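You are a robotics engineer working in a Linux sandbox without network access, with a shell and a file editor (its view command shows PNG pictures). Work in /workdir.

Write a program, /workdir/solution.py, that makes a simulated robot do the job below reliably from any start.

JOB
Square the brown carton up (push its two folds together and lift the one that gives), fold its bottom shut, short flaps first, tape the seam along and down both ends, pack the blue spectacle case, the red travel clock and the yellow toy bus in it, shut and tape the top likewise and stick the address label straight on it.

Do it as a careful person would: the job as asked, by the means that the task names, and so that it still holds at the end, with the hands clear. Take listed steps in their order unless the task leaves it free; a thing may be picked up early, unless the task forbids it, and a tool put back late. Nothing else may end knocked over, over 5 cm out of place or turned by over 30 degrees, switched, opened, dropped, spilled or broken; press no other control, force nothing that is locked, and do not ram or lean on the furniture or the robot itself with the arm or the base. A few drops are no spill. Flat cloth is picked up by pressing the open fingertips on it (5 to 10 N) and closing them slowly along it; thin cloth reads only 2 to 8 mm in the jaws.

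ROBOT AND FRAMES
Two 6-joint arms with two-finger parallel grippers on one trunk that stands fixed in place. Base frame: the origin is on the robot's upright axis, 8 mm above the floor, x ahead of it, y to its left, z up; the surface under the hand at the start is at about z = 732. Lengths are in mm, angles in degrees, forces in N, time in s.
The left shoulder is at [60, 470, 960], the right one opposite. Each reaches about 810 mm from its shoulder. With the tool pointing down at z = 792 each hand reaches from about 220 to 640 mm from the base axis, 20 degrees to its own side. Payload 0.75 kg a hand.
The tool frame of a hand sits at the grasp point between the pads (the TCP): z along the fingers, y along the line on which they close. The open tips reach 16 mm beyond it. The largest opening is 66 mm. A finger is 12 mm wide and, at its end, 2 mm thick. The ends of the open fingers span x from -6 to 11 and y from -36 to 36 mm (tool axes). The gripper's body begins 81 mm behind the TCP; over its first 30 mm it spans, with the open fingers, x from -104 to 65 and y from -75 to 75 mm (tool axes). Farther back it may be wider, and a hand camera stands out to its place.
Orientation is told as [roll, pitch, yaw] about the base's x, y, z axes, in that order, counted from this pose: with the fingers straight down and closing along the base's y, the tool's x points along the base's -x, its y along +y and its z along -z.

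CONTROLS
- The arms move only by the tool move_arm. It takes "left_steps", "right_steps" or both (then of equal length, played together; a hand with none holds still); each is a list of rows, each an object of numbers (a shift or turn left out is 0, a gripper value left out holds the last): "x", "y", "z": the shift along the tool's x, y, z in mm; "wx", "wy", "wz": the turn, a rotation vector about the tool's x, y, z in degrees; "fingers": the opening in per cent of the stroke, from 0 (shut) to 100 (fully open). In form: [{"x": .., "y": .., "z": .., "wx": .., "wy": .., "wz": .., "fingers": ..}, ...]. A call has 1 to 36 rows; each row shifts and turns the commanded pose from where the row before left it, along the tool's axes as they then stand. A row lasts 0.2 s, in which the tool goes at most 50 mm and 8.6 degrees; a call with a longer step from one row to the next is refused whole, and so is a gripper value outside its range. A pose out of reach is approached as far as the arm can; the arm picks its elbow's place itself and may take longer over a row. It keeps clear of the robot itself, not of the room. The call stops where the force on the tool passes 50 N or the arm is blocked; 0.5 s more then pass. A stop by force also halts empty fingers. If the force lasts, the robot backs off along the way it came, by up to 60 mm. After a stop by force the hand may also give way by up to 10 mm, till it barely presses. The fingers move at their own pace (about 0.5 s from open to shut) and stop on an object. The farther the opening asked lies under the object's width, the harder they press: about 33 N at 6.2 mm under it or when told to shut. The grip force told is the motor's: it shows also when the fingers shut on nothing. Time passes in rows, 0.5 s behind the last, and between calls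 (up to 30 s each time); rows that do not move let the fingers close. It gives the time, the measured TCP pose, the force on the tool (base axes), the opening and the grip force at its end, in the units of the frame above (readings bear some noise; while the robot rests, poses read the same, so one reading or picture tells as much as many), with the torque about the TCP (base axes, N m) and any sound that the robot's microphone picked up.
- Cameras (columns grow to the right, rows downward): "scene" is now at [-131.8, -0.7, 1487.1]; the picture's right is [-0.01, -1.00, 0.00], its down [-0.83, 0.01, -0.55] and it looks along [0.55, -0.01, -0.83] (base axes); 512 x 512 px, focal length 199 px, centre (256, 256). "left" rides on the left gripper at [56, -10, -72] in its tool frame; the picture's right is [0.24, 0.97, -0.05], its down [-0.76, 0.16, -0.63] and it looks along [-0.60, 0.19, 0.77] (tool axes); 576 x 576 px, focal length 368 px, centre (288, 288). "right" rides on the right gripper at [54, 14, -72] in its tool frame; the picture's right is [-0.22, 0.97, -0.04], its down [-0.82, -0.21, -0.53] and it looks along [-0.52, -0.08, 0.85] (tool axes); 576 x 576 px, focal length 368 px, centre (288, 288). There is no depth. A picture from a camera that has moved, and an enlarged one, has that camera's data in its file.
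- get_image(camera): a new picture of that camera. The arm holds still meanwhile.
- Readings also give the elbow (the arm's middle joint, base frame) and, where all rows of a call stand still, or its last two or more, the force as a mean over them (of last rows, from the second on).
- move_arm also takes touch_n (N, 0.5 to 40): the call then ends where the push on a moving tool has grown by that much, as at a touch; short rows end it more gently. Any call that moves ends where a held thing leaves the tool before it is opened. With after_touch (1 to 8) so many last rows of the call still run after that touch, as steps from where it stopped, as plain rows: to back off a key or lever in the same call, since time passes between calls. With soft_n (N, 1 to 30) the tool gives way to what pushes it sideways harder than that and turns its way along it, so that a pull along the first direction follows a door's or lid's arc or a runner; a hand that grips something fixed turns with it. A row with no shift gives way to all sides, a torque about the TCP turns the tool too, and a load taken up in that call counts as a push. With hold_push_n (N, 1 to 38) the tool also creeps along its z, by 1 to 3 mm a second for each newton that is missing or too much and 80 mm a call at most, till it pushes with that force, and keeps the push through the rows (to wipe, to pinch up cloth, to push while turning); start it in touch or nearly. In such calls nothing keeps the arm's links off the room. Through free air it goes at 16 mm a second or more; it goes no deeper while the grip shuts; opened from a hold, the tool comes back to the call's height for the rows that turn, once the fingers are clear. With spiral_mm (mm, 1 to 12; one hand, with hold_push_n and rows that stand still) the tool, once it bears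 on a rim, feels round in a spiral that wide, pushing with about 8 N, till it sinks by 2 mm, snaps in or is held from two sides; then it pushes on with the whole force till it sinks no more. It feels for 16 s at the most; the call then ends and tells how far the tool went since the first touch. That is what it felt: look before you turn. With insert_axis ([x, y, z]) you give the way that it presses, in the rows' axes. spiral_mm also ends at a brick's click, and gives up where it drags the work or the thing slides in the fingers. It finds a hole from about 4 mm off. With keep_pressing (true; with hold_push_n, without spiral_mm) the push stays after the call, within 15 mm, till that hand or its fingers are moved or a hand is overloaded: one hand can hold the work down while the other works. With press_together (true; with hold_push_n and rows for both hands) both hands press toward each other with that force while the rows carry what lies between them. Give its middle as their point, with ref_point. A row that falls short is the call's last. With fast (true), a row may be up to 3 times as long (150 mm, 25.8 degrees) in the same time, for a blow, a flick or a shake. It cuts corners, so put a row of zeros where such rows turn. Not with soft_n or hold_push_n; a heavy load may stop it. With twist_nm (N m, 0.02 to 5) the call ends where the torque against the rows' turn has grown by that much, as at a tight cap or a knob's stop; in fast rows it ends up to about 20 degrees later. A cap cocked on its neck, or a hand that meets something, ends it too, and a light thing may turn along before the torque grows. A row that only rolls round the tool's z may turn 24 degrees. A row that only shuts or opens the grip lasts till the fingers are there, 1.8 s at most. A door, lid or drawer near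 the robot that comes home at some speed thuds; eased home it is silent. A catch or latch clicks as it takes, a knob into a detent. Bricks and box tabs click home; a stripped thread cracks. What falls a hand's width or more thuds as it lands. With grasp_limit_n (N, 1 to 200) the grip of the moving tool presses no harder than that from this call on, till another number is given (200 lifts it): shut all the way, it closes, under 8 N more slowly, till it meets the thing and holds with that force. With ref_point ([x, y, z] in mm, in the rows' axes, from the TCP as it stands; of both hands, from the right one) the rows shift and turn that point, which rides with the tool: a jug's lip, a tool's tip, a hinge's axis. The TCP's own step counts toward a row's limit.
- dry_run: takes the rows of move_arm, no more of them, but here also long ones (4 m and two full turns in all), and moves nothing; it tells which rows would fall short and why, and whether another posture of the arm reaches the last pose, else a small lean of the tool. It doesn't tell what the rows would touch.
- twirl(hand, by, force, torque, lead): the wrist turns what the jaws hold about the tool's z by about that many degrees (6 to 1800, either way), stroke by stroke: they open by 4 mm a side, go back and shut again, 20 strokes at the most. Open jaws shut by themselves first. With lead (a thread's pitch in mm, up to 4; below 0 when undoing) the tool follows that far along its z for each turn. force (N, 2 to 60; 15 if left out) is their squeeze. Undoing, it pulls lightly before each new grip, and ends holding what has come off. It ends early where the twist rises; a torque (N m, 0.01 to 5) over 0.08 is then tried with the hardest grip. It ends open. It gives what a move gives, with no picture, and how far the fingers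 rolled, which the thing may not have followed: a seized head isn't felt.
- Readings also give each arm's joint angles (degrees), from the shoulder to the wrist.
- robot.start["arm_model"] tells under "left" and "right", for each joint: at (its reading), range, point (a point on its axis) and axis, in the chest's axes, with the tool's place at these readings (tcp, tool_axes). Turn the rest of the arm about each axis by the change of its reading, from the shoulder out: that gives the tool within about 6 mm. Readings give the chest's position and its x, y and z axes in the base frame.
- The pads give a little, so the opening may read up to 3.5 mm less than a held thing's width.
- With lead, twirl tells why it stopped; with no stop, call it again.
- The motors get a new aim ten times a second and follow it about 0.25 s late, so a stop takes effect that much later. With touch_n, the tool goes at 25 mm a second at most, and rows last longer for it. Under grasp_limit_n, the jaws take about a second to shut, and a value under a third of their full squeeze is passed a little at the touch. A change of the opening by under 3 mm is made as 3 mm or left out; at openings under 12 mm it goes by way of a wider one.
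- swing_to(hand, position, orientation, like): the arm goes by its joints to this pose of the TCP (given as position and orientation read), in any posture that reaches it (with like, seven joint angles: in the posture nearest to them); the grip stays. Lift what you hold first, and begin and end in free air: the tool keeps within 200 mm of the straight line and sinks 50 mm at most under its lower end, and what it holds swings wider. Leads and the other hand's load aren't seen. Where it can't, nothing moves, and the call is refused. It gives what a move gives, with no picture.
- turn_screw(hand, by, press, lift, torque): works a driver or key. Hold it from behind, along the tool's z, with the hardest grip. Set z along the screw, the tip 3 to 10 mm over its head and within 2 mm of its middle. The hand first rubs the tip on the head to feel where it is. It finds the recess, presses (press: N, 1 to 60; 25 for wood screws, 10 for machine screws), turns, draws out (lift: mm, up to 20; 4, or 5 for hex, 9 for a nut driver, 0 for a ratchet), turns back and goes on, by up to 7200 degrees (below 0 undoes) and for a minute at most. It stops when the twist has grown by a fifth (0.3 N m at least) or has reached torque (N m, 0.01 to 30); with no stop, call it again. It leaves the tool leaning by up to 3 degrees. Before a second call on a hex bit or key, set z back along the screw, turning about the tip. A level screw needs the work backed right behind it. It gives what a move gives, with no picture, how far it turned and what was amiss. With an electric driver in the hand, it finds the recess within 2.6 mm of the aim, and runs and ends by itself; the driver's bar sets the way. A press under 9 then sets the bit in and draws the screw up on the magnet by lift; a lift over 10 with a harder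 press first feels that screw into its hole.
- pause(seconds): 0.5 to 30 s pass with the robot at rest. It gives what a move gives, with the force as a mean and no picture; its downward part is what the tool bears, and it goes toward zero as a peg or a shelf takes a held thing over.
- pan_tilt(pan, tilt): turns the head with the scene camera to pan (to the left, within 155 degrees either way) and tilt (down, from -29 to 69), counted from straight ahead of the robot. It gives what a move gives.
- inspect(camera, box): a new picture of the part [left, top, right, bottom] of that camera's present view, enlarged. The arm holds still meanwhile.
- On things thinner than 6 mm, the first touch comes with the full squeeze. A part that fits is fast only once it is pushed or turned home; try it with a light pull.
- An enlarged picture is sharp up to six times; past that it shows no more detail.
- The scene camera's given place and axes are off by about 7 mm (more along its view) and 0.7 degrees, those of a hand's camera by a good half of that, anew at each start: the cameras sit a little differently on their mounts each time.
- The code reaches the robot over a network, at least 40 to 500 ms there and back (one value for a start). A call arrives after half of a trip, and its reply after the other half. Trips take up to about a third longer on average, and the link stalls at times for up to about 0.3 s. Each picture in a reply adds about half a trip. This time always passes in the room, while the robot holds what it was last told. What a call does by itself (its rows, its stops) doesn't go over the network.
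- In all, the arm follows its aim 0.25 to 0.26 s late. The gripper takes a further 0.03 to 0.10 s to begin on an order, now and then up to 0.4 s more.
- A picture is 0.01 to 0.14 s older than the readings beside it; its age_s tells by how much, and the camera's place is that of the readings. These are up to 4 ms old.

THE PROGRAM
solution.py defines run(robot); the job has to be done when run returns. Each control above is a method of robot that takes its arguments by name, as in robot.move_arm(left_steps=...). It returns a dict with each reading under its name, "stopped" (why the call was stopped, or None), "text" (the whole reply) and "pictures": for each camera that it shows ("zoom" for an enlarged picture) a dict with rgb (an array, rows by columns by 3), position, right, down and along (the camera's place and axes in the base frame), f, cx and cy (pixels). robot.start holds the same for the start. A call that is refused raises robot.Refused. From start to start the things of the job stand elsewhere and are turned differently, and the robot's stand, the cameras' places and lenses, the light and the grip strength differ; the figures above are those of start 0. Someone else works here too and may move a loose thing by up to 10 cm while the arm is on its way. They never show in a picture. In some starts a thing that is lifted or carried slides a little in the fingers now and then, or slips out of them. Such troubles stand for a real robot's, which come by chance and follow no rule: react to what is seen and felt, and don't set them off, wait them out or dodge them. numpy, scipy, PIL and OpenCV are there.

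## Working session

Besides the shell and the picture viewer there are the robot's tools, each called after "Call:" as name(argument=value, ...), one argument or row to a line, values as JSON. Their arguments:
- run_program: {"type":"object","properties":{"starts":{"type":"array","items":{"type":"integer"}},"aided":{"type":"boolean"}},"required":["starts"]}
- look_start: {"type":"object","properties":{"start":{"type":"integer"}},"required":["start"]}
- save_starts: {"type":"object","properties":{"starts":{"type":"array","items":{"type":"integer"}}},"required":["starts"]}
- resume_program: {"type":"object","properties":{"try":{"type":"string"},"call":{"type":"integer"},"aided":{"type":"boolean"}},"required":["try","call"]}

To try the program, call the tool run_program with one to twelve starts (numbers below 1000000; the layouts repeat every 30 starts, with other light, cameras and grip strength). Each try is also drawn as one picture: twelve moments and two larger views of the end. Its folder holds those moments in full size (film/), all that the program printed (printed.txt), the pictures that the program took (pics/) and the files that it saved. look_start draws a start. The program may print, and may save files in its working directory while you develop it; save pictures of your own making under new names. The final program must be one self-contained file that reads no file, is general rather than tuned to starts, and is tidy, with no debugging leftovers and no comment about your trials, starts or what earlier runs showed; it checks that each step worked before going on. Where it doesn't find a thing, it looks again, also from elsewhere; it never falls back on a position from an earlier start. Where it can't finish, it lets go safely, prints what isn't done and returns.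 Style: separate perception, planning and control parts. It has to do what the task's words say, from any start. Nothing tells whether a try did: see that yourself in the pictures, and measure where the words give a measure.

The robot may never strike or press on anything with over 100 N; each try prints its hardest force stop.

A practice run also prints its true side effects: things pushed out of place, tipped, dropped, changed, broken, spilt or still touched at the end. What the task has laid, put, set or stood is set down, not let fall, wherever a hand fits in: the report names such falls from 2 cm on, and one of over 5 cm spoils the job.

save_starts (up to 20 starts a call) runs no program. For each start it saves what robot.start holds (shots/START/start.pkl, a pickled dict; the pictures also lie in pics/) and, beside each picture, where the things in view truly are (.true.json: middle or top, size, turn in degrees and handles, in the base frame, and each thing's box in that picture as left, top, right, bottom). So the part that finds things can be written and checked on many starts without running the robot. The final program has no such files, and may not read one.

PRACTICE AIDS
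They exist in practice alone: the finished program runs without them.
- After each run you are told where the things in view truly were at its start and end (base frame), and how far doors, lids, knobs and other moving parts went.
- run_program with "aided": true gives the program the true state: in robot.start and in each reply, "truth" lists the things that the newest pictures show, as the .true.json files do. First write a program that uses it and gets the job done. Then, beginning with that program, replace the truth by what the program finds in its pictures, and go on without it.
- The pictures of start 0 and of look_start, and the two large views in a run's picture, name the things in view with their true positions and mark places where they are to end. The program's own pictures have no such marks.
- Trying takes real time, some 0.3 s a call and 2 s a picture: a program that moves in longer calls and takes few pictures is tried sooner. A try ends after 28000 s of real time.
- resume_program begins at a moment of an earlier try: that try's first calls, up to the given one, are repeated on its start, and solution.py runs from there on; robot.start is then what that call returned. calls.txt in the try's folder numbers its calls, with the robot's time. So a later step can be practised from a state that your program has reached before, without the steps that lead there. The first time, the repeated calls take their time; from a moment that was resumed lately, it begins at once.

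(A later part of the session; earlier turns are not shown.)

View /workdir/tmp/m.png

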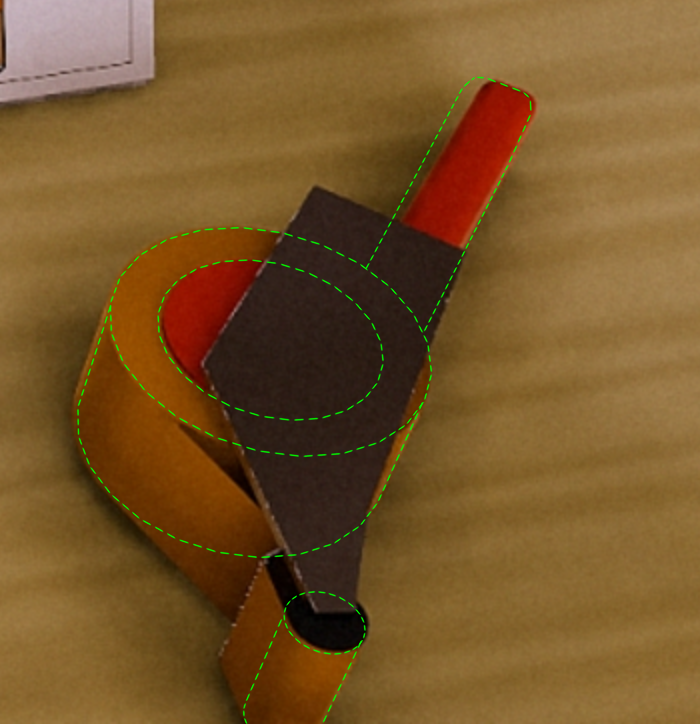

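```bash
cd /workdir && python3 - <<'E'
import sys; sys.path.insert(0,'dev')
from sub import *
between('e_', "class Gun(Kind):", "class Thing(", '''class Gun(Kind):
    """The tape gun as it rests on one of its sides. In its own frame x runs from the handle to the roller."""

    PLATE = np.array([(111, 40, 0), (113, -15, 0), (291, -33, 0), (297, -24, 0), (216, 43, 0)], float)
    BODY = [drum(*HUB[:2], 53.2, 6, 55), np.array([(231, 55, 8), (231, 55, 55), (281, -33, 8), (281, -33, 55)], float),
            drum(*ROLLER[:2], 12.2, 8, 55), rounded_block((0, -13, 11), (127, 13, 47), 6)]

    def __init__(self, slope, roll):
        def faces(z):
            return [drum(*HUB[:2], 37.5, z), drum(*HUB[:2], 53.5, z), drum(*ROLLER[:2], 12.5, z)]

        axes = rot_y(-slope) @ rot_x(roll)
        self.rest = Pose(-(np.vstack([self.PLATE, *self.BODY]) @ axes[2]).min() * UP, axes)
        red = grid((15, 45, 75), (0,), (32,))
        if not roll:
            red = np.vstack([red, drum(*HUB[:2], 25, 55)[::5]])
        super().__init__('tape gun', list(map(self.rest.at, faces(55) + self.BODY)), {'red': self.rest.at(red)},
                         np.arange(-180, 180, 6), 0.9)
        self.from_behind = list(map(self.rest.at, [self.PLATE] + faces(6) + self.BODY))
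        crossed = [np.clip(self.BODY[0], HUB - reach, HUB + reach) for reach in ((54, 36, 55), (36, 54, 55))]
        self.parts = list(map(self.rest.at, [*crossed, *self.BODY[2:], box_corners((120, -20, 0), (280, 10, 58))]))
        self.handle_width = np.abs(axes[1]) @ (0, 26, 36)

    def seen_from(self, eye):
        return self.solids if self.rest.local(eye)[2] > 0 else self.from_behind


GUNS = GUN, GUN_ON_FACE, GUN_ON_ROLL, GUN_ON_ROLLER = Gun(0, 0), Gun(3, 177), Gun(22, -90), Gun(5, 90)
GUN_TIPPED = Gun(8, -102)       # from its face so far that it comes to rest on its roll


''')
sub('e_', """        self.parts = [np.vstack(solids)]

""", """        self.parts = [np.vstack(solids)]

    def seen_from(self, eye):
        \"\"\"Its solids, of which each hides those after it.\"\"\"
        return self.solids

""")
sub('e_', """        return silhouettes(picture, self.solids(), self.kind.spacing)
""", """        solids = self.kind.seen_from(self.pose.local(picture.camera.p))
        return silhouettes(picture, [self.pose.at(solid * self.stretch) for solid in solids], self.kind.spacing)
""")
E
cd dev; python3 - <<'E'
import glob,pickle,os
seen=set()
for f in sorted(glob.glob('/workdir/runs/0[5-8]*/p[0-9]*.pkl')):
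    try: d=pickle.load(open(f,'rb'))
    except Exception: continue
    T=d.get('truth',{}).get('red tape gun') if isinstance(d,dict) else None
    if T and T.get('tilt',0)>20 and T['centre'][2]<830:
        k=(f.split('/')[3],tuple(T['centre']))
        if k not in seen: seen.add(k); print(f[14:],T['centre'],T['tilt'])
E
```

```text
071_start22/p175_is_gone.pkl [604.0, -417.0, 789.0] 90
071_start22/p182_is_gone.pkl [609.0, -416.0, 789.0] 90
071_start22/p190_is_gone.pkl [608.0, -414.0, 789.0] 90
071_start22/p197_is_gone.pkl [606.0, -412.0, 789.0] 90
071_start22/p205_is_gone.pkl [603.0, -409.0, 789.0] 90
071_start22/p212_is_gone.pkl [602.0, -408.0, 789.0] 90
078_start0/p153_look.pkl [503.0, -474.0, 759.0] 176
078_start0/p154_look.pkl [502.0, -475.0, 759.0] 175
078_start0/p155_look.pkl [503.0, -475.0, 759.0] 176
078_start0/p157_is_gone.pkl [499.0, -480.0, 759.0] 175
078_start0/p160_look.pkl [498.0, -484.0, 759.0] 176
078_start0/p161_look.pkl [497.0, -485.0, 759.0] 176
078_start0/p162_look.pkl [496.0, -487.0, 759.0] 176
078_start0/p164_is_gone.pkl [493.0, -491.0, 759.0] 175
078_start0/p167_look.pkl [490.0, -497.0, 759.0] 175
078_start0/p171_look.pkl [485.0, -505.0, 759.0] 175
078_start0/p172_look.pkl [486.0, -505.0, 759.0] 176
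078_start0/p173_look.pkl [486.0, -506.0, 759.0] 176
078_start0/p177_look.pkl [481.0, -513.0, 759.0] 176
078_start0/p178_look.pkl [481.0, -514.0, 759.0] 176
078_start0/p183_look.pkl [474.0, -522.0, 759.0] 174
078_start0/p184_look.pkl [475.0, -523.0, 759.0] 176
078_start0/p185_look.pkl [473.0, -524.0, 759.0] 175
078_start0/p189_look.pkl [468.0, -531.0, 759.0] 175
078_start0/p190_look.pkl [470.0, -531.0, 759.0] 176
078_start0/p191_look.pkl [469.0, -532.0, 759.0] 176
078_start0/p195_look.pkl [464.0, -539.0, 759.0] 176
078_start0/p196_look.pkl [463.0, -540.0, 759.0] 176
078_start0/p197_look.pkl [463.0, -541.0, 759.0] 176
078_start0/p201_look.pkl [458.0, -547.0, 759.0] 176
078_start0/p202_look.pkl [458.0, -548.0, 759.0] 176
078_start0/p203_look.pkl [455.0, -550.0, 759.0] 174
078_start0/p207_look.pkl [452.0, -556.0, 759.0] 176
078_start0/p208_look.pkl [449.0, -558.0, 759.0] 174
078_start0/p209_look.pkl [450.0, -558.0, 759.0] 176
078_start0/p213_look.pkl [443.0, -565.0, 759.0] 174
078_start0/p214_look.pkl [445.0, -565.0, 759.0] 176
078_start0/p215_look.pkl [443.0, -566.0, 759.0] 176
```

```bash
cd /workdir/dev && cat > t.py <<'E'
from cp import *
OUT=[]
lib.log=lambda *a:OUT.append(a[1:])
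def one(f):
    OUT.clear(); p=load_pic(f); T=p.d['truth']['red tape gun']; near=vec(*T['centre'][:2],p.d['table']); fi=Finder(p,near); pl=area(near+(40,-30,0),130,130,5)
    for k in GUNS: k.least=0
    r=[fi.find(k,pl) for k in GUNS]; b=max(r,key=lambda t:t.score); g=b.pose@b.kind.rest
    im=p.rgb.copy(); draw(im,p,b.lines(p))
    return f"{f[14:-4]} tilt {T['tilt']} {[round(float(t.score),2) for t in r]} err {f0(g.at((59,0,29))-T['handles'][0])} {f0(g.at((153,20,29))-T['centre'])}",im
import multiprocessing as mp
F=[glob.glob(f'/workdir/runs/{r}/p{n}_*.png')[0] for r,ns in (('078_start0',(114,153,154,155,167,172,201,215)),('071_start22',(175,182,212))) for n in ns]
F+=[f for f in sorted(glob.glob('/workdir/runs/071_start22/p1[78]*look_for*.png'))+sorted(glob.glob('/workdir/runs/078_start[23]*/p*_look.png'))[::4] if 'red tape gun' in load_pic(f).d['truth']]
ims=[]
for o,im in mp.Pool(2).imap(one,F): print(o); ims.append(im)
montage([ims[1],ims[8]],2)
E
OMP_NUM_THREADS=1 python3 t.py
```

```text
078_start0/p114_look tilt 0 [1.18, 0.82, 0.84, 0.78] err [3, 6, -1] [4, 5, -1]
078_start0/p153_look tilt 176 [0.49, 1.01, 0.92, 0.8] err [2, 4, 0] [0, 4, 0]
078_start0/p154_look tilt 175 [0.5, 1.04, 0.99, 0.87] err [6, 6, 0] [4, 6, 0]
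078_start0/p155_look tilt 176 [0.46, 0.91, 0.85, 0.76] err [-3, -1, 0] [0, 1, 0]
078_start0/p167_look tilt 175 [0.47, 0.92, 0.9, 0.75] err [1, 1, 0] [4, 4, 0]
078_start0/p172_look tilt 176 [0.56, 1.11, 1.0, 0.84] err [-3, 1, 0] [-2, 3, 0]
078_start0/p201_look tilt 176 [0.44, 0.95, 0.89, 0.74] err [-2, 1, 0] [0, 2, 0]
078_start0/p215_look tilt 176 [0.44, 0.89, 0.79, 0.75] err [-1, 1, 0] [1, 2, 0]
071_start22/p175_is_gone tilt 90 [0.83, 0.78, 1.14, 0.88] err [-1, 6, 3] [4, 6, 1]
071_start22/p182_is_gone tilt 90 [0.83, 0.78, 1.15, 0.84] err [0, 5, 3] [4, 5, 1]
071_start22/p212_is_gone tilt 90 [0.83, 0.77, 1.15, 0.85] err [-1, 6, 3] [4, 6, 1]
numpy/_core/fromnumeric.py:3860: RuntimeWarning: Mean of empty slice.
  return _methods._mean(a, axis=axis, dtype=dtype,
numpy/_core/_methods.py:144: RuntimeWarning: invalid value encountered in divide
  ret = ret.dtype.type(ret / rcount)
multiprocessing.pool.RemoteTraceback: 
"""
Traceback (most recent call last):
  File "/workdir/dev/t.py", line 7, in one
    r=[fi.find(k,pl) for k in GUNS]; b=max(r,key=lambda t:t.score); g=b.pose@b.kind.rest
       ~~~~~~~^^^^^^
  File "/workdir/tmp/_all.py", line 860, in find
    values, score = max(fits, key=lambda fit: fit[1])
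                    ~~~^^^^^^^^^^^^^^^^^^^^^^^^^^^^^^
ValueError: max() iterable argument is empty
"""

The above exception was the direct cause of the following exception:

Traceback (most recent call last):
  File "/workdir/dev/t.py", line 14, in <module>
    for o,im in mp.Pool(2).imap(one,F): print(o); ims.append(im)
                ~~~~~~~~~~~~~~~^^^^^^^
ValueError: max() iterable argument is empty
```

View /workdir/tmp/m.png

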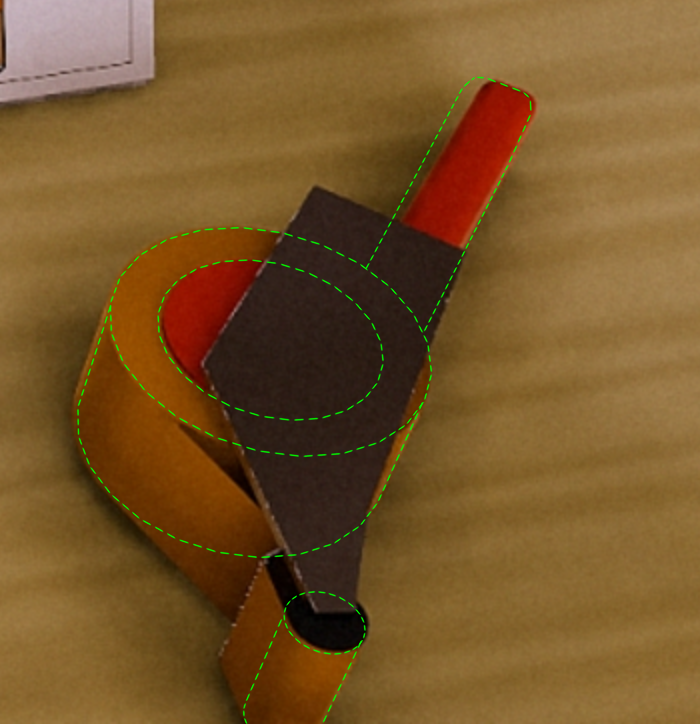

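```bash
cd /workdir && python3 - <<'E'
import sys; sys.path.insert(0,'dev')
from sub import *
between('e_', "    def __init__(self, slope, roll):", "GUNS = GUN,", '''    def __init__(self, slope, roll):
        def faces(z):
            return [drum(*HUB[:2], 37.5, z), drum(*HUB[:2], 53.5, z), drum(*ROLLER[:2], 12.5, z)]

        def look(nearest, **spots):
            return ('tape gun', [self.rest.at(solid) for solid in nearest + self.BODY],
                    {colour: self.rest.at(points) for colour, points in spots.items()}, np.arange(-180, 180, 6), 0.85)

        axes, handle = rot_y(-slope) @ rot_x(roll), grid((20, 50, 80), (0,), (32,))
        self.rest = Pose(-(np.vstack([self.PLATE, *self.BODY]) @ axes[2]).min() * UP, axes)
        super().__init__(*look([], red=handle))
        self.face = Kind(*look(faces(55), red=np.vstack([handle, drum(*HUB[:2], 25, 55)[::5]])))
        self.back = Kind(*look([self.PLATE, *faces(6)], red=handle, dark=[(122, 27, 0), (150, -8, 0), (265, -13, 0)]))
        crossed = [np.clip(self.BODY[0], HUB - reach, HUB + reach) for reach in ((54, 36, 55), (36, 54, 55))]
        self.parts = list(map(self.rest.at, [*crossed, *self.BODY[2:], box_corners((120, -20, 0), (280, 10, 58))]))
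        self.handle_width = np.abs(axes[1]) @ (0, 26, 36)

    def seen_from(self, eye):
        facing = unit(self.rest.local(eye) - GUN_GRIP)[2]
        return self.face if facing > 0.2 else self.back if facing < -0.2 else self


''')
sub('e_', """        \"\"\"Its solids, of which each hides those after it.\"\"\"
        return self.solids
""", """        \"\"\"What it looks like from a point in its own frame.\"\"\"
        return self
""")
sub('e_', """    def lines(self, picture):
        solids = self.kind.seen_from(self.pose.local(picture.camera.p))
        return silhouettes(picture, [self.pose.at(solid * self.stretch) for solid in solids], self.kind.spacing)
""", """    def seen_in(self, picture):
        return self._replace(kind=self.kind.seen_from(self.pose.local(picture.camera.p)))

    def lines(self, picture):
        return silhouettes(picture, self.seen_in(picture).solids(), self.kind.spacing)
""")
sub('e_', "in thing.kind.spots.items():", "in thing.seen_in(self.picture).kind.spots.items():")
sub('g_', "return Thing(GUN, turned, np.ones(3), 0)", "return Thing(GUN.face, turned, np.ones(3), 0)")
E
cd dev; sed -i "s/^F+=.*/F+=[f for f in sorted(glob.glob('\/workdir\/runs\/078_start[23]*\/p*_look.png')) if (lambda p:'red tape gun' in p.d['truth'] and norm(p.project(vec(*p.d['truth']['red tape gun']['centre']))-256)<60)(load_pic(f))][::3]/" t.py; OMP_NUM_THREADS=1 python3 t.py; sed -n 100,156p ../src/d_match.py
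```

```text
078_start0/p114_look tilt 0 [1.14, 0.58, 0.72, 0.73] err [3, 4, -1] [4, 4, -1]
078_start0/p153_look tilt 176 [0.49, 0.91, 0.9, 0.78] err [1, 6, 0] [-2, 7, 0]
078_start0/p154_look tilt 175 [0.5, 0.97, 0.98, 0.81] err [6, 14, 11] [-9, 1, 22]
078_start0/p155_look tilt 176 [0.45, 0.87, 0.84, 0.73] err [-5, 1, 0] [-3, 3, 0]
078_start0/p167_look tilt 175 [0.43, 0.86, 0.91, 0.78] err [1, 13, 11] [-11, 3, 22]
078_start0/p172_look tilt 176 [0.54, 1.02, 0.98, 0.87] err [0, 0, 0] [1, 2, 0]
078_start0/p201_look tilt 176 [0.44, 0.94, 0.89, 0.77] err [1, 6, 0] [-1, 5, 0]
078_start0/p215_look tilt 176 [0.45, 0.79, 0.83, 0.76] err [3, 12, 11] [-16, 1, 22]
071_start22/p175_is_gone tilt 90 [0.82, 0.76, 1.14, 0.73] err [9, 4, 3] [8, 6, 1]
071_start22/p182_is_gone tilt 90 [0.83, 0.74, 1.14, 0.73] err [-1, 5, 3] [4, 5, 1]
071_start22/p212_is_gone tilt 90 [0.83, 0.76, 1.15, 0.72] err [0, 5, 3] [4, 6, 1]
078_start22/p177_look tilt 0 [1.12, 0.73, 0.85, 0.68] err [3, 6, 1] [2, 7, 1]
078_start26/p080_look tilt 0 [1.16, 0.53, 0.72, 0.67] err [-5, -2, 2] [-4, -4, 2]
078_start3/p233_look tilt 0 [1.14, 0.69, 0.74, 0.74] err [7, 11, -1] [8, 10, -1]
078_start3/p449_look tilt 0 [1.14, 0.69, 0.75, 0.74] err [8, 10, -1] [8, 10, -1]
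078_start3/p520_look tilt 0 [1.12, 0.68, 0.73, 0.73] err [7, 11, -1] [8, 10, -1]
078_start3/p619_look tilt 0 [1.14, 0.69, 0.75, 0.74] err [7, 10, -1] [9, 10, -1]
        return self._maps[level]

    def read(self, lines, level, shifts=None):
        """Each piece's score (for each shift in space, if any are given) and its length as seen, in mm."""
        pixels = self.picture.project(lines.points)
        along = self.picture.project(lines.points + lines.along) - pixels
        direction = np.round(np.arctan2(along[:, 1], along[:, 0]) * 8 / np.pi) % 8
        if shifts is not None:
            pixels = self.picture.project(lines.points + shifts[:, None])
        rows, columns = self.unseen.shape
        pixels = np.clip(pixels, 0, (columns - 1, rows - 1))
        pixels[..., 1] += rows * direction
        return sample(self._map(level), pixels), np.linalg.norm(along, axis=1) / self.scale

    def total(self, lines, level, shifts=None):
        values, lengths = self.read(lines, level, shifts)
        return values @ lengths

    def mean(self, lines, level, shifts=None):
        values, lengths = self.read(lines, level, shifts)
        return values @ lengths / max(lengths.sum(), 1.0)

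    def quality(self, lines):
        """The mean score of the pieces that are in view, and their length."""
        pixels = self.picture.project(lines.points)
        values, lengths = self.read(lines.where(sample(self.unseen, pixels) < 0.5), 1)
        return float(values @ lengths / max(lengths.sum(), 1.0)), float(lengths.sum())


def climb(score, start, strides, levels=(0, 1, 2)):
    """Raise score(values, level) by ever shorter strides, on ever sharper edges."""
    values = np.array(start, float)
    for level in levels:
        best = score(values, level)
        for share in ((1.0, 0.5), (0.5, 0.25), (0.25, 0.1))[level]:
            for _ in range(8):
                before = best
                for move in np.diag(share * np.asarray(strides, float))[np.nonzero(strides)]:
                    for trial in (values + move, values - move):
                        value = score(trial, level)
                        if value > best:
                            best, values = value, trial
                            break
                if best == before:
                    break
    return values, best


def distinct(found, apart, count):
    """The best few of some (score, *values) that differ from each other."""
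    chosen = []
    for _, *values in sorted(found, reverse=True):
        if len(chosen) < count and all(np.abs(np.subtract(values, other)).max() > apart for other in chosen):
            chosen.append(values)
    return chosen
```

```bash
cd /workdir && python3 - <<'E'
import sys; sys.path.insert(0,'dev')
from sub import *
sub('d_', """        self.pale = np.clip(2 - 2.5 * np.abs(warm) / max(np.median(warm[table]), 0.5), 0, 1) * (1 - self.dark)
""", """        self.grey = np.clip(2 - 2.5 * np.abs(warm) / max(np.median(warm[table]), 0.5), 0, 1)
        self.pale = self.grey * (1 - self.dark)
        self.amber = np.clip((self.yellowness - np.median(self.yellowness[table])) / 0.3, 0, 1)
""")
sub('e_', "red=handle, dark=[", "red=handle, grey=[")
sub('e_', "look([], red=handle))", "look([], red=handle, amber=drum(*HUB[:2], 45, 30)[::3]))")
E
cd dev; OMP_NUM_THREADS=1 python3 t.py
```

```text
078_start0/p114_look tilt 0 [1.14, 0.59, 0.72, 0.67] err [3, 4, -1] [4, 4, -1]
078_start0/p153_look tilt 176 [0.49, 0.81, 0.67, 0.61] err [-1, 5, 0] [-3, 6, 0]
078_start0/p154_look tilt 175 [0.5, 0.83, 0.65, 0.62] err [3, 7, 0] [0, 8, 0]
078_start0/p155_look tilt 176 [0.45, 0.62, 0.64, 0.57] err [-34, 103, 11] [-59, 76, 22]
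078_start0/p167_look tilt 175 [0.43, 0.75, 0.65, 0.61] err [3, 8, 0] [1, 8, 0]
078_start0/p172_look tilt 176 [0.54, 0.88, 0.71, 0.64] err [-3, 3, 0] [-3, 4, 0]
078_start0/p201_look tilt 176 [0.44, 0.85, 0.65, 0.6] err [1, 6, 0] [-1, 6, 0]
078_start0/p215_look tilt 176 [0.45, 0.75, 0.63, 0.56] err [-7, 2, 0] [-3, 4, 0]
071_start22/p175_is_gone tilt 90 [0.82, 0.68, 1.14, 0.75] err [9, 4, 3] [8, 6, 1]
071_start22/p182_is_gone tilt 90 [0.83, 0.7, 1.14, 0.75] err [-1, 5, 3] [4, 5, 1]
071_start22/p212_is_gone tilt 90 [0.83, 0.7, 1.15, 0.77] err [0, 5, 3] [4, 6, 1]
078_start22/p177_look tilt 0 [1.12, 0.69, 0.85, 0.59] err [3, 6, 1] [2, 7, 1]
078_start26/p080_look tilt 0 [1.16, 0.4, 0.63, 0.6] err [-5, -2, 2] [-4, -4, 2]
078_start3/p233_look tilt 0 [1.14, 0.54, 0.74, 0.6] err [7, 11, -1] [8, 10, -1]
078_start3/p449_look tilt 0 [1.14, 0.54, 0.75, 0.59] err [8, 10, -1] [8, 10, -1]
078_start3/p520_look tilt 0 [1.12, 0.53, 0.73, 0.59] err [7, 11, -1] [8, 10, -1]
078_start3/p619_look tilt 0 [1.14, 0.54, 0.75, 0.59] err [7, 10, -1] [9, 10, -1]
```

```bash
cd /workdir && python3 - <<'E'
import sys; sys.path.insert(0,'dev')
from sub import *
sub('d_', """        self.grey = np.clip(2 - 2.5 * np.abs(warm) / max(np.median(warm[table]), 0.5), 0, 1)
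        self.pale = self.grey * (1 - self.dark)
""", """        self.pale = np.clip(2 - 2.5 * np.abs(warm) / max(np.median(warm[table]), 0.5), 0, 1) * (1 - self.dark)
""")
sub('e_', ", grey=[(122, 27, 0), (150, -8, 0), (265, -13, 0)]", "")
sub('e_', "np.arange(-180, 180, 6), 0.85)", "np.arange(-180, 180, 6), 0.83)")
E
cd dev; OMP_NUM_THREADS=1 python3 t.py | cut -c1-70; cd ..; grep -n "^#15[0-3]" runs/078_start0/log.txt | cut -c1-80; ls runs/078_start0/cp_15*; sed -n 1,95p src/r_job.py; cat src/y_main.py
```

```text
078_start0/p114_look tilt 0 [1.14, 0.8, 0.72, 0.78] err [3, 4, -1] [4,
078_start0/p153_look tilt 176 [0.49, 0.84, 0.69, 0.67] err [0, -5, 0] 
078_start0/p154_look tilt 175 [0.5, 0.95, 0.74, 0.71] err [5, -2, 0] [
078_start0/p155_look tilt 176 [0.45, 0.76, 0.66, 0.65] err [-2, -8, 0]
078_start0/p167_look tilt 175 [0.43, 0.85, 0.67, 0.67] err [6, -1, 0] 
078_start0/p172_look tilt 176 [0.54, 1.01, 0.72, 0.71] err [1, -1, 0] 
078_start0/p201_look tilt 176 [0.44, 0.83, 0.65, 0.7] err [0, -5, 0] [
078_start0/p215_look tilt 176 [0.45, 0.78, 0.65, 0.68] err [-2, -5, 0]
071_start22/p175_is_gone tilt 90 [0.82, 0.78, 1.14, 0.85] err [9, 4, 3
071_start22/p182_is_gone tilt 90 [0.83, 0.78, 1.14, 0.83] err [-1, 5, 
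071_start22/p212_is_gone tilt 90 [0.83, 0.79, 1.15, 0.84] err [0, 5, 3
078_start22/p177_look tilt 0 [1.12, 0.83, 0.85, 0.76] err [3, 6, 1] [2
078_start26/p080_look tilt 0 [1.16, 0.79, 0.7, 0.75] err [-5, -2, 2] [
078_start3/p233_look tilt 0 [1.14, 0.81, 0.74, 0.75] err [7, 11, -1] [
078_start3/p449_look tilt 0 [1.14, 0.79, 0.75, 0.75] err [8, 10, -1] [
078_start3/p520_look tilt 0 [1.12, 0.8, 0.73, 0.74] err [7, 11, -1] [8
078_start3/p619_look tilt 0 [1.14, 0.8, 0.75, 0.74] err [7, 10, -1] [9
144:#153 t=439 view look<look_for  [333.0, -151.0, 853.0] -39.0 90
runs/078_start0/cp_152.pkl
runs/078_start0/cp_153.pkl
runs/078_start0/cp_154.pkl
runs/078_start0/cp_156.pkl
runs/078_start0/cp_159.pkl
class Taping(Folding):
    """Taping the seam with the gun in the right hand, while the left holds the carton."""

    half_taped = False

    def hold_down(self, planner):
        """Press on the long flaps with the left hand till they lie flat."""
        above, down = planner(self.scene.carton, self.scene.boxes()).needed
        self.travel('left', above.pose, above.width)
        for more in (0, 6, 12):
            self.rig.move(step=8, rest=1, left=down._replace(push=down.push - more * UP))
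            if abs(self.arms['left'].shortfall[2]) < 6:
                return
        raise Mishap('the long flaps do not lie flat')

    def press_roller(self, tracks, effort):
        """Roll along some tracks; correct the gun's seat by where the carton is felt, and tell by how much."""
        arm, carton = self.arms['right'], self.scene.carton
        rolled = self.rig.move(step=6, turn=3, right=[track.goal(carton, self.gun_seat, effort) for track in tracks])
        self.check_hold('right')
        gun, inward = arm.pose @ self.gun_seat.inverse(), tracks[-1].inward(carton)
        sunk = tracks[-1].sunk(carton, gun)
        felt = gun.shifted(-sunk * inward)
        log('sunk', round(sunk, 1), f0(felt.at(ROLLER) - arm.pose.at(arm.load.contact)))
        aside = norm(np.cross(arm.shortfall, inward))
        if not rolled or aside > 18 or norm(felt.at(ROLLER) - arm.pose.at(arm.load.contact)) > 28:
            raise Mishap('the roller has left its way')
        self.gun_seat = felt.inverse() @ arm.pose
        return sunk

    def roll_along(self, stretches):
        """Go over each stretch again, and harder, if the roller has hardly borne or no tape is heard to come off."""
        for stretch in stretches:
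            self.rig.heard.clear()
            if self.press_roller(stretch, 1.0) > 4 or 'rip' not in self.rig.heard:
                for _ in range(2):
                    if self.press_roller(stretch[-2:], 1.2) < 4:
                        break

    def cut_tape(self):
        for track in CUTS:
            if 'snap' not in self.rig.heard[-1:]:
                self.rig.move(step=8, turn=2, right=track.goal(self.scene.carton, self.gun_seat, 0.7))

    @persistent
    def draw_tape(self):
        scene = self.scene
        if self.half_taped:
            self.park('left')
            shapes = [scene.carton._replace(flaps=vec(angle, 90, angle, 90)) for angle in (FOLDED, 90)]
            self.find_carton(scene.carton, ['left'], shear=0, shapes=shapes)
        if least(functools.partial(closing_slacks, scene, boxes=scene.boxes(but=[GUN])))(scene.carton) <= 0:
            if self.gun_is_out:
                self.put_gun_back()
            self.settle(closing_slacks)
        carton = scene.carton
        self.wield_gun()
        self.travel('left', *plan_seam_hold(carton, scene.boxes()).needed[0][:2])
        self.check_unmoved(self.find_carton(carton, ['left'], shear=0).base, carton.base)
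        scene.carton, self.half_taped = carton, True
        self.hold_down(plan_seam_hold)
        self.rig.move(step=12, right=[track.goal(carton, self.gun_seat) for track in ONTO_RIGHT_END])
        self.roll_along(UP_AND_OVER)
        scene.carton = carton = carton._replace(flaps=np.full(4, 90.0))
        self.shift({'left': 30 * UP}, step=10)
        self.hold_down(plan_side_hold)
        self.roll_along(ON_AND_DOWN)
        self.cut_tape()
        self.rig.move(step=16, right=[track.goal(carton, self.gun_seat) for track in BACK_OVER])
        self.shift({'left': 30 * UP}, step=10)
        self.half_taped = False

    def check_tape(self):
        plan = plan_end_view(self.look_over(self.scene.carton), self.scene.boxes())
        if not self.scene.seam_is_taped():
            raise Mishap('the tape has gaps')
        if plan:
            self.travel('right', plan.option, WIDEST)
            if not shows_tape(self.rig.hand_view('right'), self.scene.carton, RIGHT_END):
                raise Mishap('the tape does not reach down the right end')

    @persistent
    def tape_seam(self):
        self.draw_tape()
        self.put_gun_back()
        self.check_tape()


class Packing(Taping):
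    """Putting the items in."""

    @persistent
    def pack_item(self, kind):
        scene = self.scene
        if self.scene.is_packed(kind):
class Job(Labelling):
    """The steps of the job in their order."""

    STEPS = [('get_ready', 'finding the things'),
             ('square_up', 'squaring the carton up'),
             ('stand_up', 'standing it up'),
             ('shut_bottom', 'folding its bottom shut'),
             ('tape_bottom', 'taping the bottom'),
             ('turn_over', 'turning it over'),
             ('spread_flaps', 'spreading its top flaps'),
             ('pack', 'packing the spectacle case, the toy bus and the travel clock'),
             ('shut_top', 'folding the top shut'),
             ('tape_top', 'taping the top'),
             ('stick_label', 'sticking the address label on')]

    shut_top = shut_bottom = Folding.fold_shut
    tape_top = tape_bottom = Taping.tape_seam

    def lower_loads(self):
        for side in list(self.held):
            arm = self.arms[side]
            self.rig.move(step=5, touch_n=8, **{side: arm.aim.shifted((self.scene.table - arm.tip[2]) * UP)})
            self.release(side, min(arm.width + 12, WIDEST))
            self.withdraw(side, 80)

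    def let_go(self):
        """Put down what the hands hold and take them clear, as far as that can be done."""
        parking = [functools.partial(self.park, side) for side in SIDES]
        for action in [self.back_off, self.put_gun_down, self.lower_loads, self.back_off, *parking]:
            with contextlib.suppress(Trouble, self.rig.robot.Refused):
                action()


def run(robot):
    job = Job(robot)
    for done, (step, _) in enumerate(Job.STEPS):
        try:
            getattr(job, step)()
        except (Trouble, robot.Refused) as trouble:
            if done:
                job.let_go()
            print(f'Stopped, since {trouble}. Not done: ' + '; '.join(text for _, text in Job.STEPS[done:]) + '.')
            return
    print('The parcel is packed, taped and labelled.')
```

```bash
cd /workdir && python3 - <<'E'
import sys; sys.path.insert(0,'dev')
from sub import *
sub('e_', "grid((20, 50, 80), (0,), (32,))", "grid((15, 40, 65), (0,), (29,))")
sub('e_', "np.arange(-180, 180, 6), 0.83)", "np.arange(-180, 180, 6), 0.85)")
E
cd dev; OMP_NUM_THREADS=1 python3 t.py | cut -c1-90 | head -12; cd ..; python3 build.py put_gun_back,check_tape 078_start0 152;  awk '/== shut_top/{f=1} f' runs/078_start3/log.txt | grep -v "heard: rip\|fits\|there \|straddle\|grasp\|set_down\|release\|lay_gun\|take_gun" | cut -c1-150 | head -120
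```

```text
078_start0/p114_look tilt 0 [1.14, 0.82, 0.72, 0.78] err [3, 4, -1] [4, 4, -1]
078_start0/p153_look tilt 176 [0.55, 1.07, 0.73, 0.67] err [0, 5, 0] [-2, 6, 0]
078_start0/p154_look tilt 175 [0.58, 1.1, 0.72, 0.71] err [0, 5, 0] [-1, 7, 0]
078_start0/p155_look tilt 176 [0.52, 1.02, 0.7, 0.66] err [0, 5, 0] [-2, 5, 0]
078_start0/p167_look tilt 175 [0.51, 1.04, 0.7, 0.68] err [3, 8, 0] [1, 8, 0]
078_start0/p172_look tilt 176 [0.61, 1.13, 0.75, 0.69] err [-3, 4, 0] [-3, 5, 0]
078_start0/p201_look tilt 176 [0.53, 1.07, 0.71, 0.69] err [-3, 4, 0] [-2, 5, 0]
078_start0/p215_look tilt 176 [0.45, 1.03, 0.69, 0.68] err [1, 6, 0] [-1, 6, 0]
071_start22/p175_is_gone tilt 90 [0.82, 0.75, 1.14, 0.88] err [9, 4, 3] [8, 6, 1]
071_start22/p182_is_gone tilt 90 [0.83, 0.77, 1.14, 0.84] err [-1, 5, 3] [4, 5, 1]
071_start22/p212_is_gone tilt 90 [0.83, 0.77, 1.15, 0.87] err [0, 5, 3] [4, 6, 1]
078_start22/p177_look tilt 0 [1.12, 0.84, 0.87, 0.76] err [3, 6, 1] [2, 7, 1]
/workdir/runs/078_start0 []
== shut_top done #419 t=1142
#420 t=1142 view look<look_for  [457.0, -47.0, 790.0] -46.0 90
found tape gun ([360, -677, 763], 42, np.float64(1.15))
#427 t=1166 view look_at_gun<<lambda> btf=45 bw=90 fbf=90 ftf=44 ltf=86 rbf=90 rtf=86 rw=90 [457.0, -47.0, 790.0] -46.0 90
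gun [8.6, -0.3, 0.0, -1.5, 19.5, 2.5] 0.67
#428 t=1166 view look_at_gun<<lambda> btf=45 bw=90 fbf=90 ftf=44 ltf=86 rbf=90 rtf=86 rw=90 [457.0, -47.0, 790.0] -46.0 90
gun [6.0, 0.0, 0.0, -1.5, 18.8, 1.0] 0.66
#432 t=1173 view look_at_gun<<lambda> btf=45 bw=90 fbf=90 ftf=44 ltf=86 rbf=90 rtf=86 rw=90 [457.0, -47.0, 790.0] -46.0 90
gun [10.0, 1.2, 0.0, -1.0, 18.0, -5.8] 0.64
#436 t=1179 view look_at_gun<<lambda> btf=45 bw=90 fbf=90 ftf=44 ltf=86 rbf=90 rtf=86 rw=90 [457.0, -47.0, 790.0] -46.0 90
gun [5.2, -0.9, -1.0, -1.2, 18.6, 0.8] 0.7
PRINT Once more, since the tape gun has turned in the jaws.
#449 t=1204 view look<look_for  [457.0, -47.0, 790.0] -46.0 90
found tape gun ([355, -679, 763], 42, np.float64(1.14))
#456 t=1224 view look_at_gun<<lambda> btf=45 bw=90 fbf=90 ftf=44 ltf=86 rbf=90 rtf=86 rw=90 [457.0, -47.0, 790.0] -46.0 90
gun [5.6, -1.2, 1.0, -1.5, 18.8, 1.3] 0.68
#457 t=1224 view look_at_gun<<lambda> btf=45 bw=90 fbf=90 ftf=44 ltf=86 rbf=90 rtf=86 rw=90 [457.0, -47.0, 790.0] -46.0 90
gun [7.4, 0.6, 0.0, -1.5, 18.8, 1.5] 0.67
#461 t=1233 view look_at_gun<<lambda> btf=45 bw=90 fbf=90 ftf=44 ltf=86 rbf=90 rtf=86 rw=90 [457.0, -47.0, 790.0] -46.0 90
gun [12.0, -1.5, 0.0, 0.0, 18.0, -4.0] 0.63
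#465 t=1238 view look_at_gun<<lambda> btf=45 bw=90 fbf=90 ftf=44 ltf=86 rbf=90 rtf=86 rw=90 [457.0, -47.0, 790.0] -46.0 90
gun [12.0, 0.9, -3.2, -1.5, 19.4, 2.5] 0.66
PRINT Once more, since the tape gun has turned in the jaws.
#478 t=1264 view look<look_for  [457.0, -47.0, 790.0] -46.0 90
found tape gun ([358, -679, 763], 42, np.float64(1.13))
#485 t=1284 view look_at_gun<<lambda> btf=45 bw=90 fbf=90 ftf=44 ltf=86 rbf=90 rtf=86 rw=90 [457.0, -47.0, 790.0] -46.0 90
gun [-2.4, 0.3, 2.0, 2.6, 6.0, -2.2] 0.93
#487 t=1292 view look_at_carton<_look2 bbf=90 btf=45 bw=90 fbf=90 ftf=44 ltf=86 lw=90 rbf=90 rtf=86 rw=90 [457.0, -47.0, 790.0] -46.0 90
  carton q=0.26 len=2099 [354, -142, 790] yaw -45.5 corner 89.8 [44, 89, 45, 90]
#489 hold_down L [369,-62,848] sf[6,2,-4] F[-1,-1,13] w63
#490 draw_tape R [538,-206,952] sf[-1,-1,-1] F[4,0,-4] w22
#491 press_roller R [531,-200,966] sf[1,-2,2] F[4,-4,-7] w22
sunk 2.4 [2, -2, 0]
#492 press_roller R [529,-197,997] sf[1,-3,0] F[3,-4,-6] w22
sunk 3.0 [4, -4, 0]
#493 press_roller R [477,-148,1022] sf[-2,5,4] F[3,1,4] w22
sunk 0.4 [4, -4, 1]
#494 press_roller R [444,-113,1023] sf[-3,3,3] F[3,0,4] w22
sunk -0.6 [4, -4, 1]
#495 draw_tape L [372,-63,875] sf[3,3,-2] F[0,-1,-1] w66
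#497 hold_down L [426,-37,841] sf[2,-6,3] F[4,-1,14] w0
#498 press_roller R [381,-48,1026] sf[-5,5,1] F[-1,-3,6] w22
sunk -2.8 [4, -4, -1]
#499 press_roller R [314,22,1016] sf[-5,4,2] F[0,-3,6] w22
sunk -2.3 [4, -4, -2]
#500 press_roller R [255,86,933] sf[-11,5,0] F[-4,4,-2] w23
sunk 12.2 [-5, 5, 0]
#501 press_roller R [258,80,934] sf[-6,3,-2] F[-5,5,-4] w24
sunk 6.9 [-10, 10, 0]
#502 press_roller R [262,76,933] sf[-5,2,-1] F[-6,6,-3] w25
sunk 5.4 [-13, 14, 0]
#503 press_roller R [263,77,913] sf[-2,-3,-5] F[-8,8,0] w25
sunk 0.6 [-14, 14, 0]
#504 cut_tape R [283,51,946] sf[9,-9,-14] F[-6,9,1] w25
#505 cut_tape R [297,38,957] sf[10,-11,-19] F[-5,9,4] w25
#506 !! move_arm  ['heard: snap']
#507 draw_tape R [564,-231,1028] sf[-3,0,-1] F[-2,-2,-5] w25
#508 draw_tape L [430,-42,876] sf[-2,-1,-3] F[1,-1,-1] w0
#517 t=1378 view look<look_for  [453.0, -41.0, 790.0] -46.0 90
found tape gun ([362, -684, 763], 42, np.float64(1.13))
#518 t=1378 view look_at_carton<_look2  [453.0, -41.0, 790.0] -46.0 90
  carton q=0.34 len=1267 [350, -137, 790] yaw -45.2 corner 89.8 [90, 90, 90, 90]
#519 t=1378 view seam_is_taped<check_tape  [453.0, -41.0, 790.0] -46.0 90
tape [15, 28, 38]
PRINT Once more, since the tape has gaps.
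#520 t=1378 view look<look_for  [453.0, -41.0, 790.0] -46.0 90
found tape gun ([362, -684, 763], 42, np.float64(1.12))
#527 t=1402 view look_at_gun<<lambda> btf=90 bw=90 fbf=90 ftf=90 ltf=90 rbf=90 rtf=90 rw=90 [453.0, -41.0, 790.0] -46.0 90
gun [5.4, 0.0, 0.0, -2.0, 18.0, 1.0] 0.65
#528 t=1402 view look_at_gun<<lambda> btf=90 bw=90 fbf=90 ftf=90 ltf=90 rbf=90 rtf=90 rw=90 [453.0, -41.0, 790.0] -46.0 90
gun [5.8, 0.3, -0.4, -1.3, 18.3, 1.2] 0.68
#532 t=1410 view look_at_gun<<lambda> btf=90 bw=90 fbf=90 ftf=90 ltf=90 rbf=90 rtf=90 rw=90 [453.0, -41.0, 790.0] -46.0 90
gun [11.0, 0.0, 0.0, -2.0, 18.8, 4.7] 0.63
#536 t=1415 view look_at_gun<<lambda> btf=90 bw=90 fbf=90 ftf=90 ltf=90 rbf=90 rtf=90 rw=90 [453.0, -41.0, 790.0] -46.0 90
gun [8.0, -0.8, 0.0, 0.3, 18.0, -0.7] 0.64
PRINT Once more, since the tape gun has turned in the jaws.
#549 t=1441 view look<look_for  [453.0, -41.0, 790.0] -46.0 90
found tape gun ([358, -680, 763], 42, np.float64(1.14))
#556 t=1460 view look_at_gun<<lambda> btf=90 bw=90 fbf=90 ftf=90 ltf=90 rbf=90 rtf=90 rw=90 [453.0, -41.0, 790.0] -46.0 90
gun [7.0, -0.8, 0.0, -1.5, 18.0, 0.5] 0.65
#557 t=1460 view look_at_gun<<lambda> btf=90 bw=90 fbf=90 ftf=90 ltf=90 rbf=90 rtf=90 rw=90 [453.0, -41.0, 790.0] -46.0 90
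gun [8.0, 0.0, 0.0, -2.0, 18.3, 0.0] 0.66
#561 t=1468 view look_at_gun<<lambda> btf=90 bw=90 fbf=90 ftf=90 ltf=90 rbf=90 rtf=90 rw=90 [453.0, -41.0, 790.0] -46.0 90
gun [11.0, 0.0, 0.4, -1.5, 18.8, 4.0] 0.62
#565 t=1474 view look_at_gun<<lambda> btf=90 bw=90 fbf=90 ftf=90 ltf=90 rbf=90 rtf=90 rw=90 [453.0, -41.0, 790.0] -46.0 90
gun [8.6, 0.4, 0.0, 1.0, 18.0, -0.7] 0.64
PRINT Once more, since the tape gun has turned in the jaws.
#578 t=1500 view look<look_for  [453.0, -41.0, 790.0] -46.0 90
found tape gun ([358, -680, 763], 42, np.float64(1.14))
#585 t=1520 view look_at_gun<<lambda> btf=90 bw=90 fbf=90 ftf=90 ltf=90 rbf=90 rtf=90 rw=90 [453.0, -41.0, 790.0] -46.0 90
gun [-4.0, 0.0, 2.0, 3.0, 6.3, -2.6] 0.94
#587 t=1528 view look_at_carton<_look2 bbf=90 btf=90 bw=90 fbf=90 ftf=90 ltf=90 lw=90 rbf=90 rtf=90 rw=90 [453.0, -41.0, 790.0] -46.0 90
  carton q=0.33 len=1035 [350, -138, 790] yaw -45.0 corner 89.8 [90, 90, 90, 90]
#589 hold_down L [365,-52,843] sf[5,-3,1] F[-2,3,14] w66
#590 draw_tape R [537,-203,948] sf[-4,1,1] F[4,0,-5] w22
#591 press_roller R [527,-194,965] sf[1,-2,2] F[4,-4,-7] w22
sunk 1.6 [1, -1, 0]
#592 press_roller R [527,-193,994] sf[0,-2,2] F[4,-5,-6] w22
sunk 0.4 [1, -1, 0]
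#593 press_roller R [478,-146,1024] sf[-6,5,2] F[2,0,5] w22
sunk -1.8 [1, -1, -2]
#594 press_roller R [444,-112,1024] sf[-5,6,3] F[2,0,5] w22
sunk -0.3 [1, -1, -2]
#595 draw_tape L [366,-58,875] sf[4,3,-1] F[-1,0,-1] w66
#597 hold_down L [417,-34,840] sf[6,-3,3] F[2,0,14] w0
#598 press_roller R [379,-47,1026] sf[-5,6,3] F[1,-2,4] w22
sunk -1.4 [2, -2, -3]
#599 press_roller R [312,22,1015] sf[-7,5,3] F[0,-3,5] w22
sunk -0.7 [2, -2, -3]
#600 press_roller R [253,89,931] sf[-13,5,3] F[-3,4,-2] w22
sunk 13.5 [-7, 7, -1]
#601 press_roller R [258,82,933] sf[-8,3,1] F[-6,6,-3] w24
sunk 8.8 [-13, 13, -1]
#602 press_roller R [261,77,933] sf[-6,1,0] F[-6,6,-2] w25
sunk 5.6 [-17, 17, -1]
#603 press_roller R [261,75,910] sf[-1,-1,-2] F[-7,7,-1] w25
sunk 0.5 [-18, 17, -1]
#604 cut_tape R [281,52,943] sf[9,-9,-13] F[-6,9,1] w25
#605 cut_tape R [293,40,953] sf[12,-12,-18] F[-7,8,4] w25
#606 !! move_arm  ['heard: snap']
```

Call:
resume_program(
  try="078_start0",
  call=152,
  aided=true,
)

```text
start 0: the program ran to its end; ended at 629 s after 84 calls; force stops 0; side effects: none; picture: runs/083_start0/film.png
truly, at the start (base frame, mm): brown carton middle [372.0, -144.0, 733.0], turned -93.0 degrees; blue spectacle case middle [333.0, 194.0, 751.0], turned -2.0 degrees; brown carton inside top [327.0, -141.0, 805.0], turned -93.0 degrees; red travel clock middle [341.0, 298.0, 744.0], turned -43.0 degrees; yellow toy bus middle [354.0, 102.0, 752.0], turned -39.0 degrees; address label middle [507.0, 48.0, 807.0], turned -120.0 degrees; brown carton left bottom flap middle [292.0, -104.0, 740.0], turned to 0.0 degrees (shut 90.0, open 0.0); brown carton front bottom flap middle [286.0, -139.0, 733.0], turned to 0.0 degrees (shut 90.0, open 0.0); label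 feeder middle [529.0, 35.0, 769.0], turned -120.0 degrees; brown carton left wall middle [374.0, -109.0, 740.0], turned to 2.0 degrees (shut 90.0, open 0.0); brown carton back bottom flap middle [277.0, -278.0, 742.0], turned to 0.0 degrees (shut 90.0, open 0.0); brown carton left top flap middle [456.0, -113.0, 740.0], turned to 0.0 degrees (shut 90.0, open 0.0); brown carton back wall middle [363.0, -283.0, 742.0], turned to 178.0 degrees (shut 90.0, open 0.0); brown carton front top flap middle [458.0, -149.0, 733.0], turned to 0.0 degrees (shut 90.0, open 0.0); brown carton back top flap middle [450.0, -288.0, 742.0], turned to 0.0 degrees (shut 90.0, open 0.0)
truly, at the end (base frame, mm): brown carton middle [333.0, -151.0, 853.0], turned -39.0 degrees; blue spectacle case middle [333.0, 194.0, 751.0], turned -2.0 degrees; brown carton inside top [378.0, -95.0, 898.0], turned -39.0 degrees; red travel clock middle [341.0, 298.0, 744.0], turned -43.0 degrees; yellow toy bus middle [354.0, 102.0, 752.0], turned -39.0 degrees; address label middle [507.0, 48.0, 807.0], turned -120.0 degrees; red tape gun middle [458.0, -554.0, 759.0], turned 131.0 degrees; parcel leaflet middle [763.0, -280.0, 864.0], turned -91.0 degrees
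truly, parts that move: brown carton left bottom flap turns from 90 (shut) to 0 (open) degrees: 0 at the start, 0 to 155.5 on the way, 90 at the end; brown carton front bottom flap turns from 90 (shut) to 0 (open) degrees: 0 at the start, 0 to 90.3 on the way, 90.2 at the end; brown carton left wall turns from 90 (shut) to 0 (open) degrees: 2 at the start, 2 to 135 on the way, 87.4 at the end; brown carton back bottom flap turns from 90 (shut) to 0 (open) degrees: 0 at the start, -15.6 to 90.4 on the way, 90.3 at the end; brown carton left top flap turns from 90 (shut) to 0 (open) degrees: 0 at the start, 0 to 0 on the way, 0 at the end; brown carton back wall turns from 90 (shut) to 0 (open) degrees: 178 at the start, 45 to 178 on the way, 92.6 at the end; brown carton front top flap turns from 90 (shut) to 0 (open) degrees: 0 at the start, 0 to 4.1 on the way, 1.3 at the end; brown carton back top flap turns from 90 (shut) to 0 (open) degrees: 0 at the start, -0.8 to 1 on the way, -0.4 at the end
Once more, since a finger came down on the tape gun.
Once more, since a finger came down on the tape gun.
Once more, since a finger came down on the tape gun.
Once more, since a finger came down on the tape gun.
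Once more, since a finger came down on the tape gun.
Once more, since a finger came down on the tape gun.
Once more, since a finger came down on the tape gun.
Once more, since a finger came down on the tape gun.
Once more, since a finger came down on the tape gun.
Once more, since a finger came down on the tape gun.
Once more, since a finger came down on the tape gun.
FAILED put_gun_back #236 Trouble('a finger came down on the tape gun')
```

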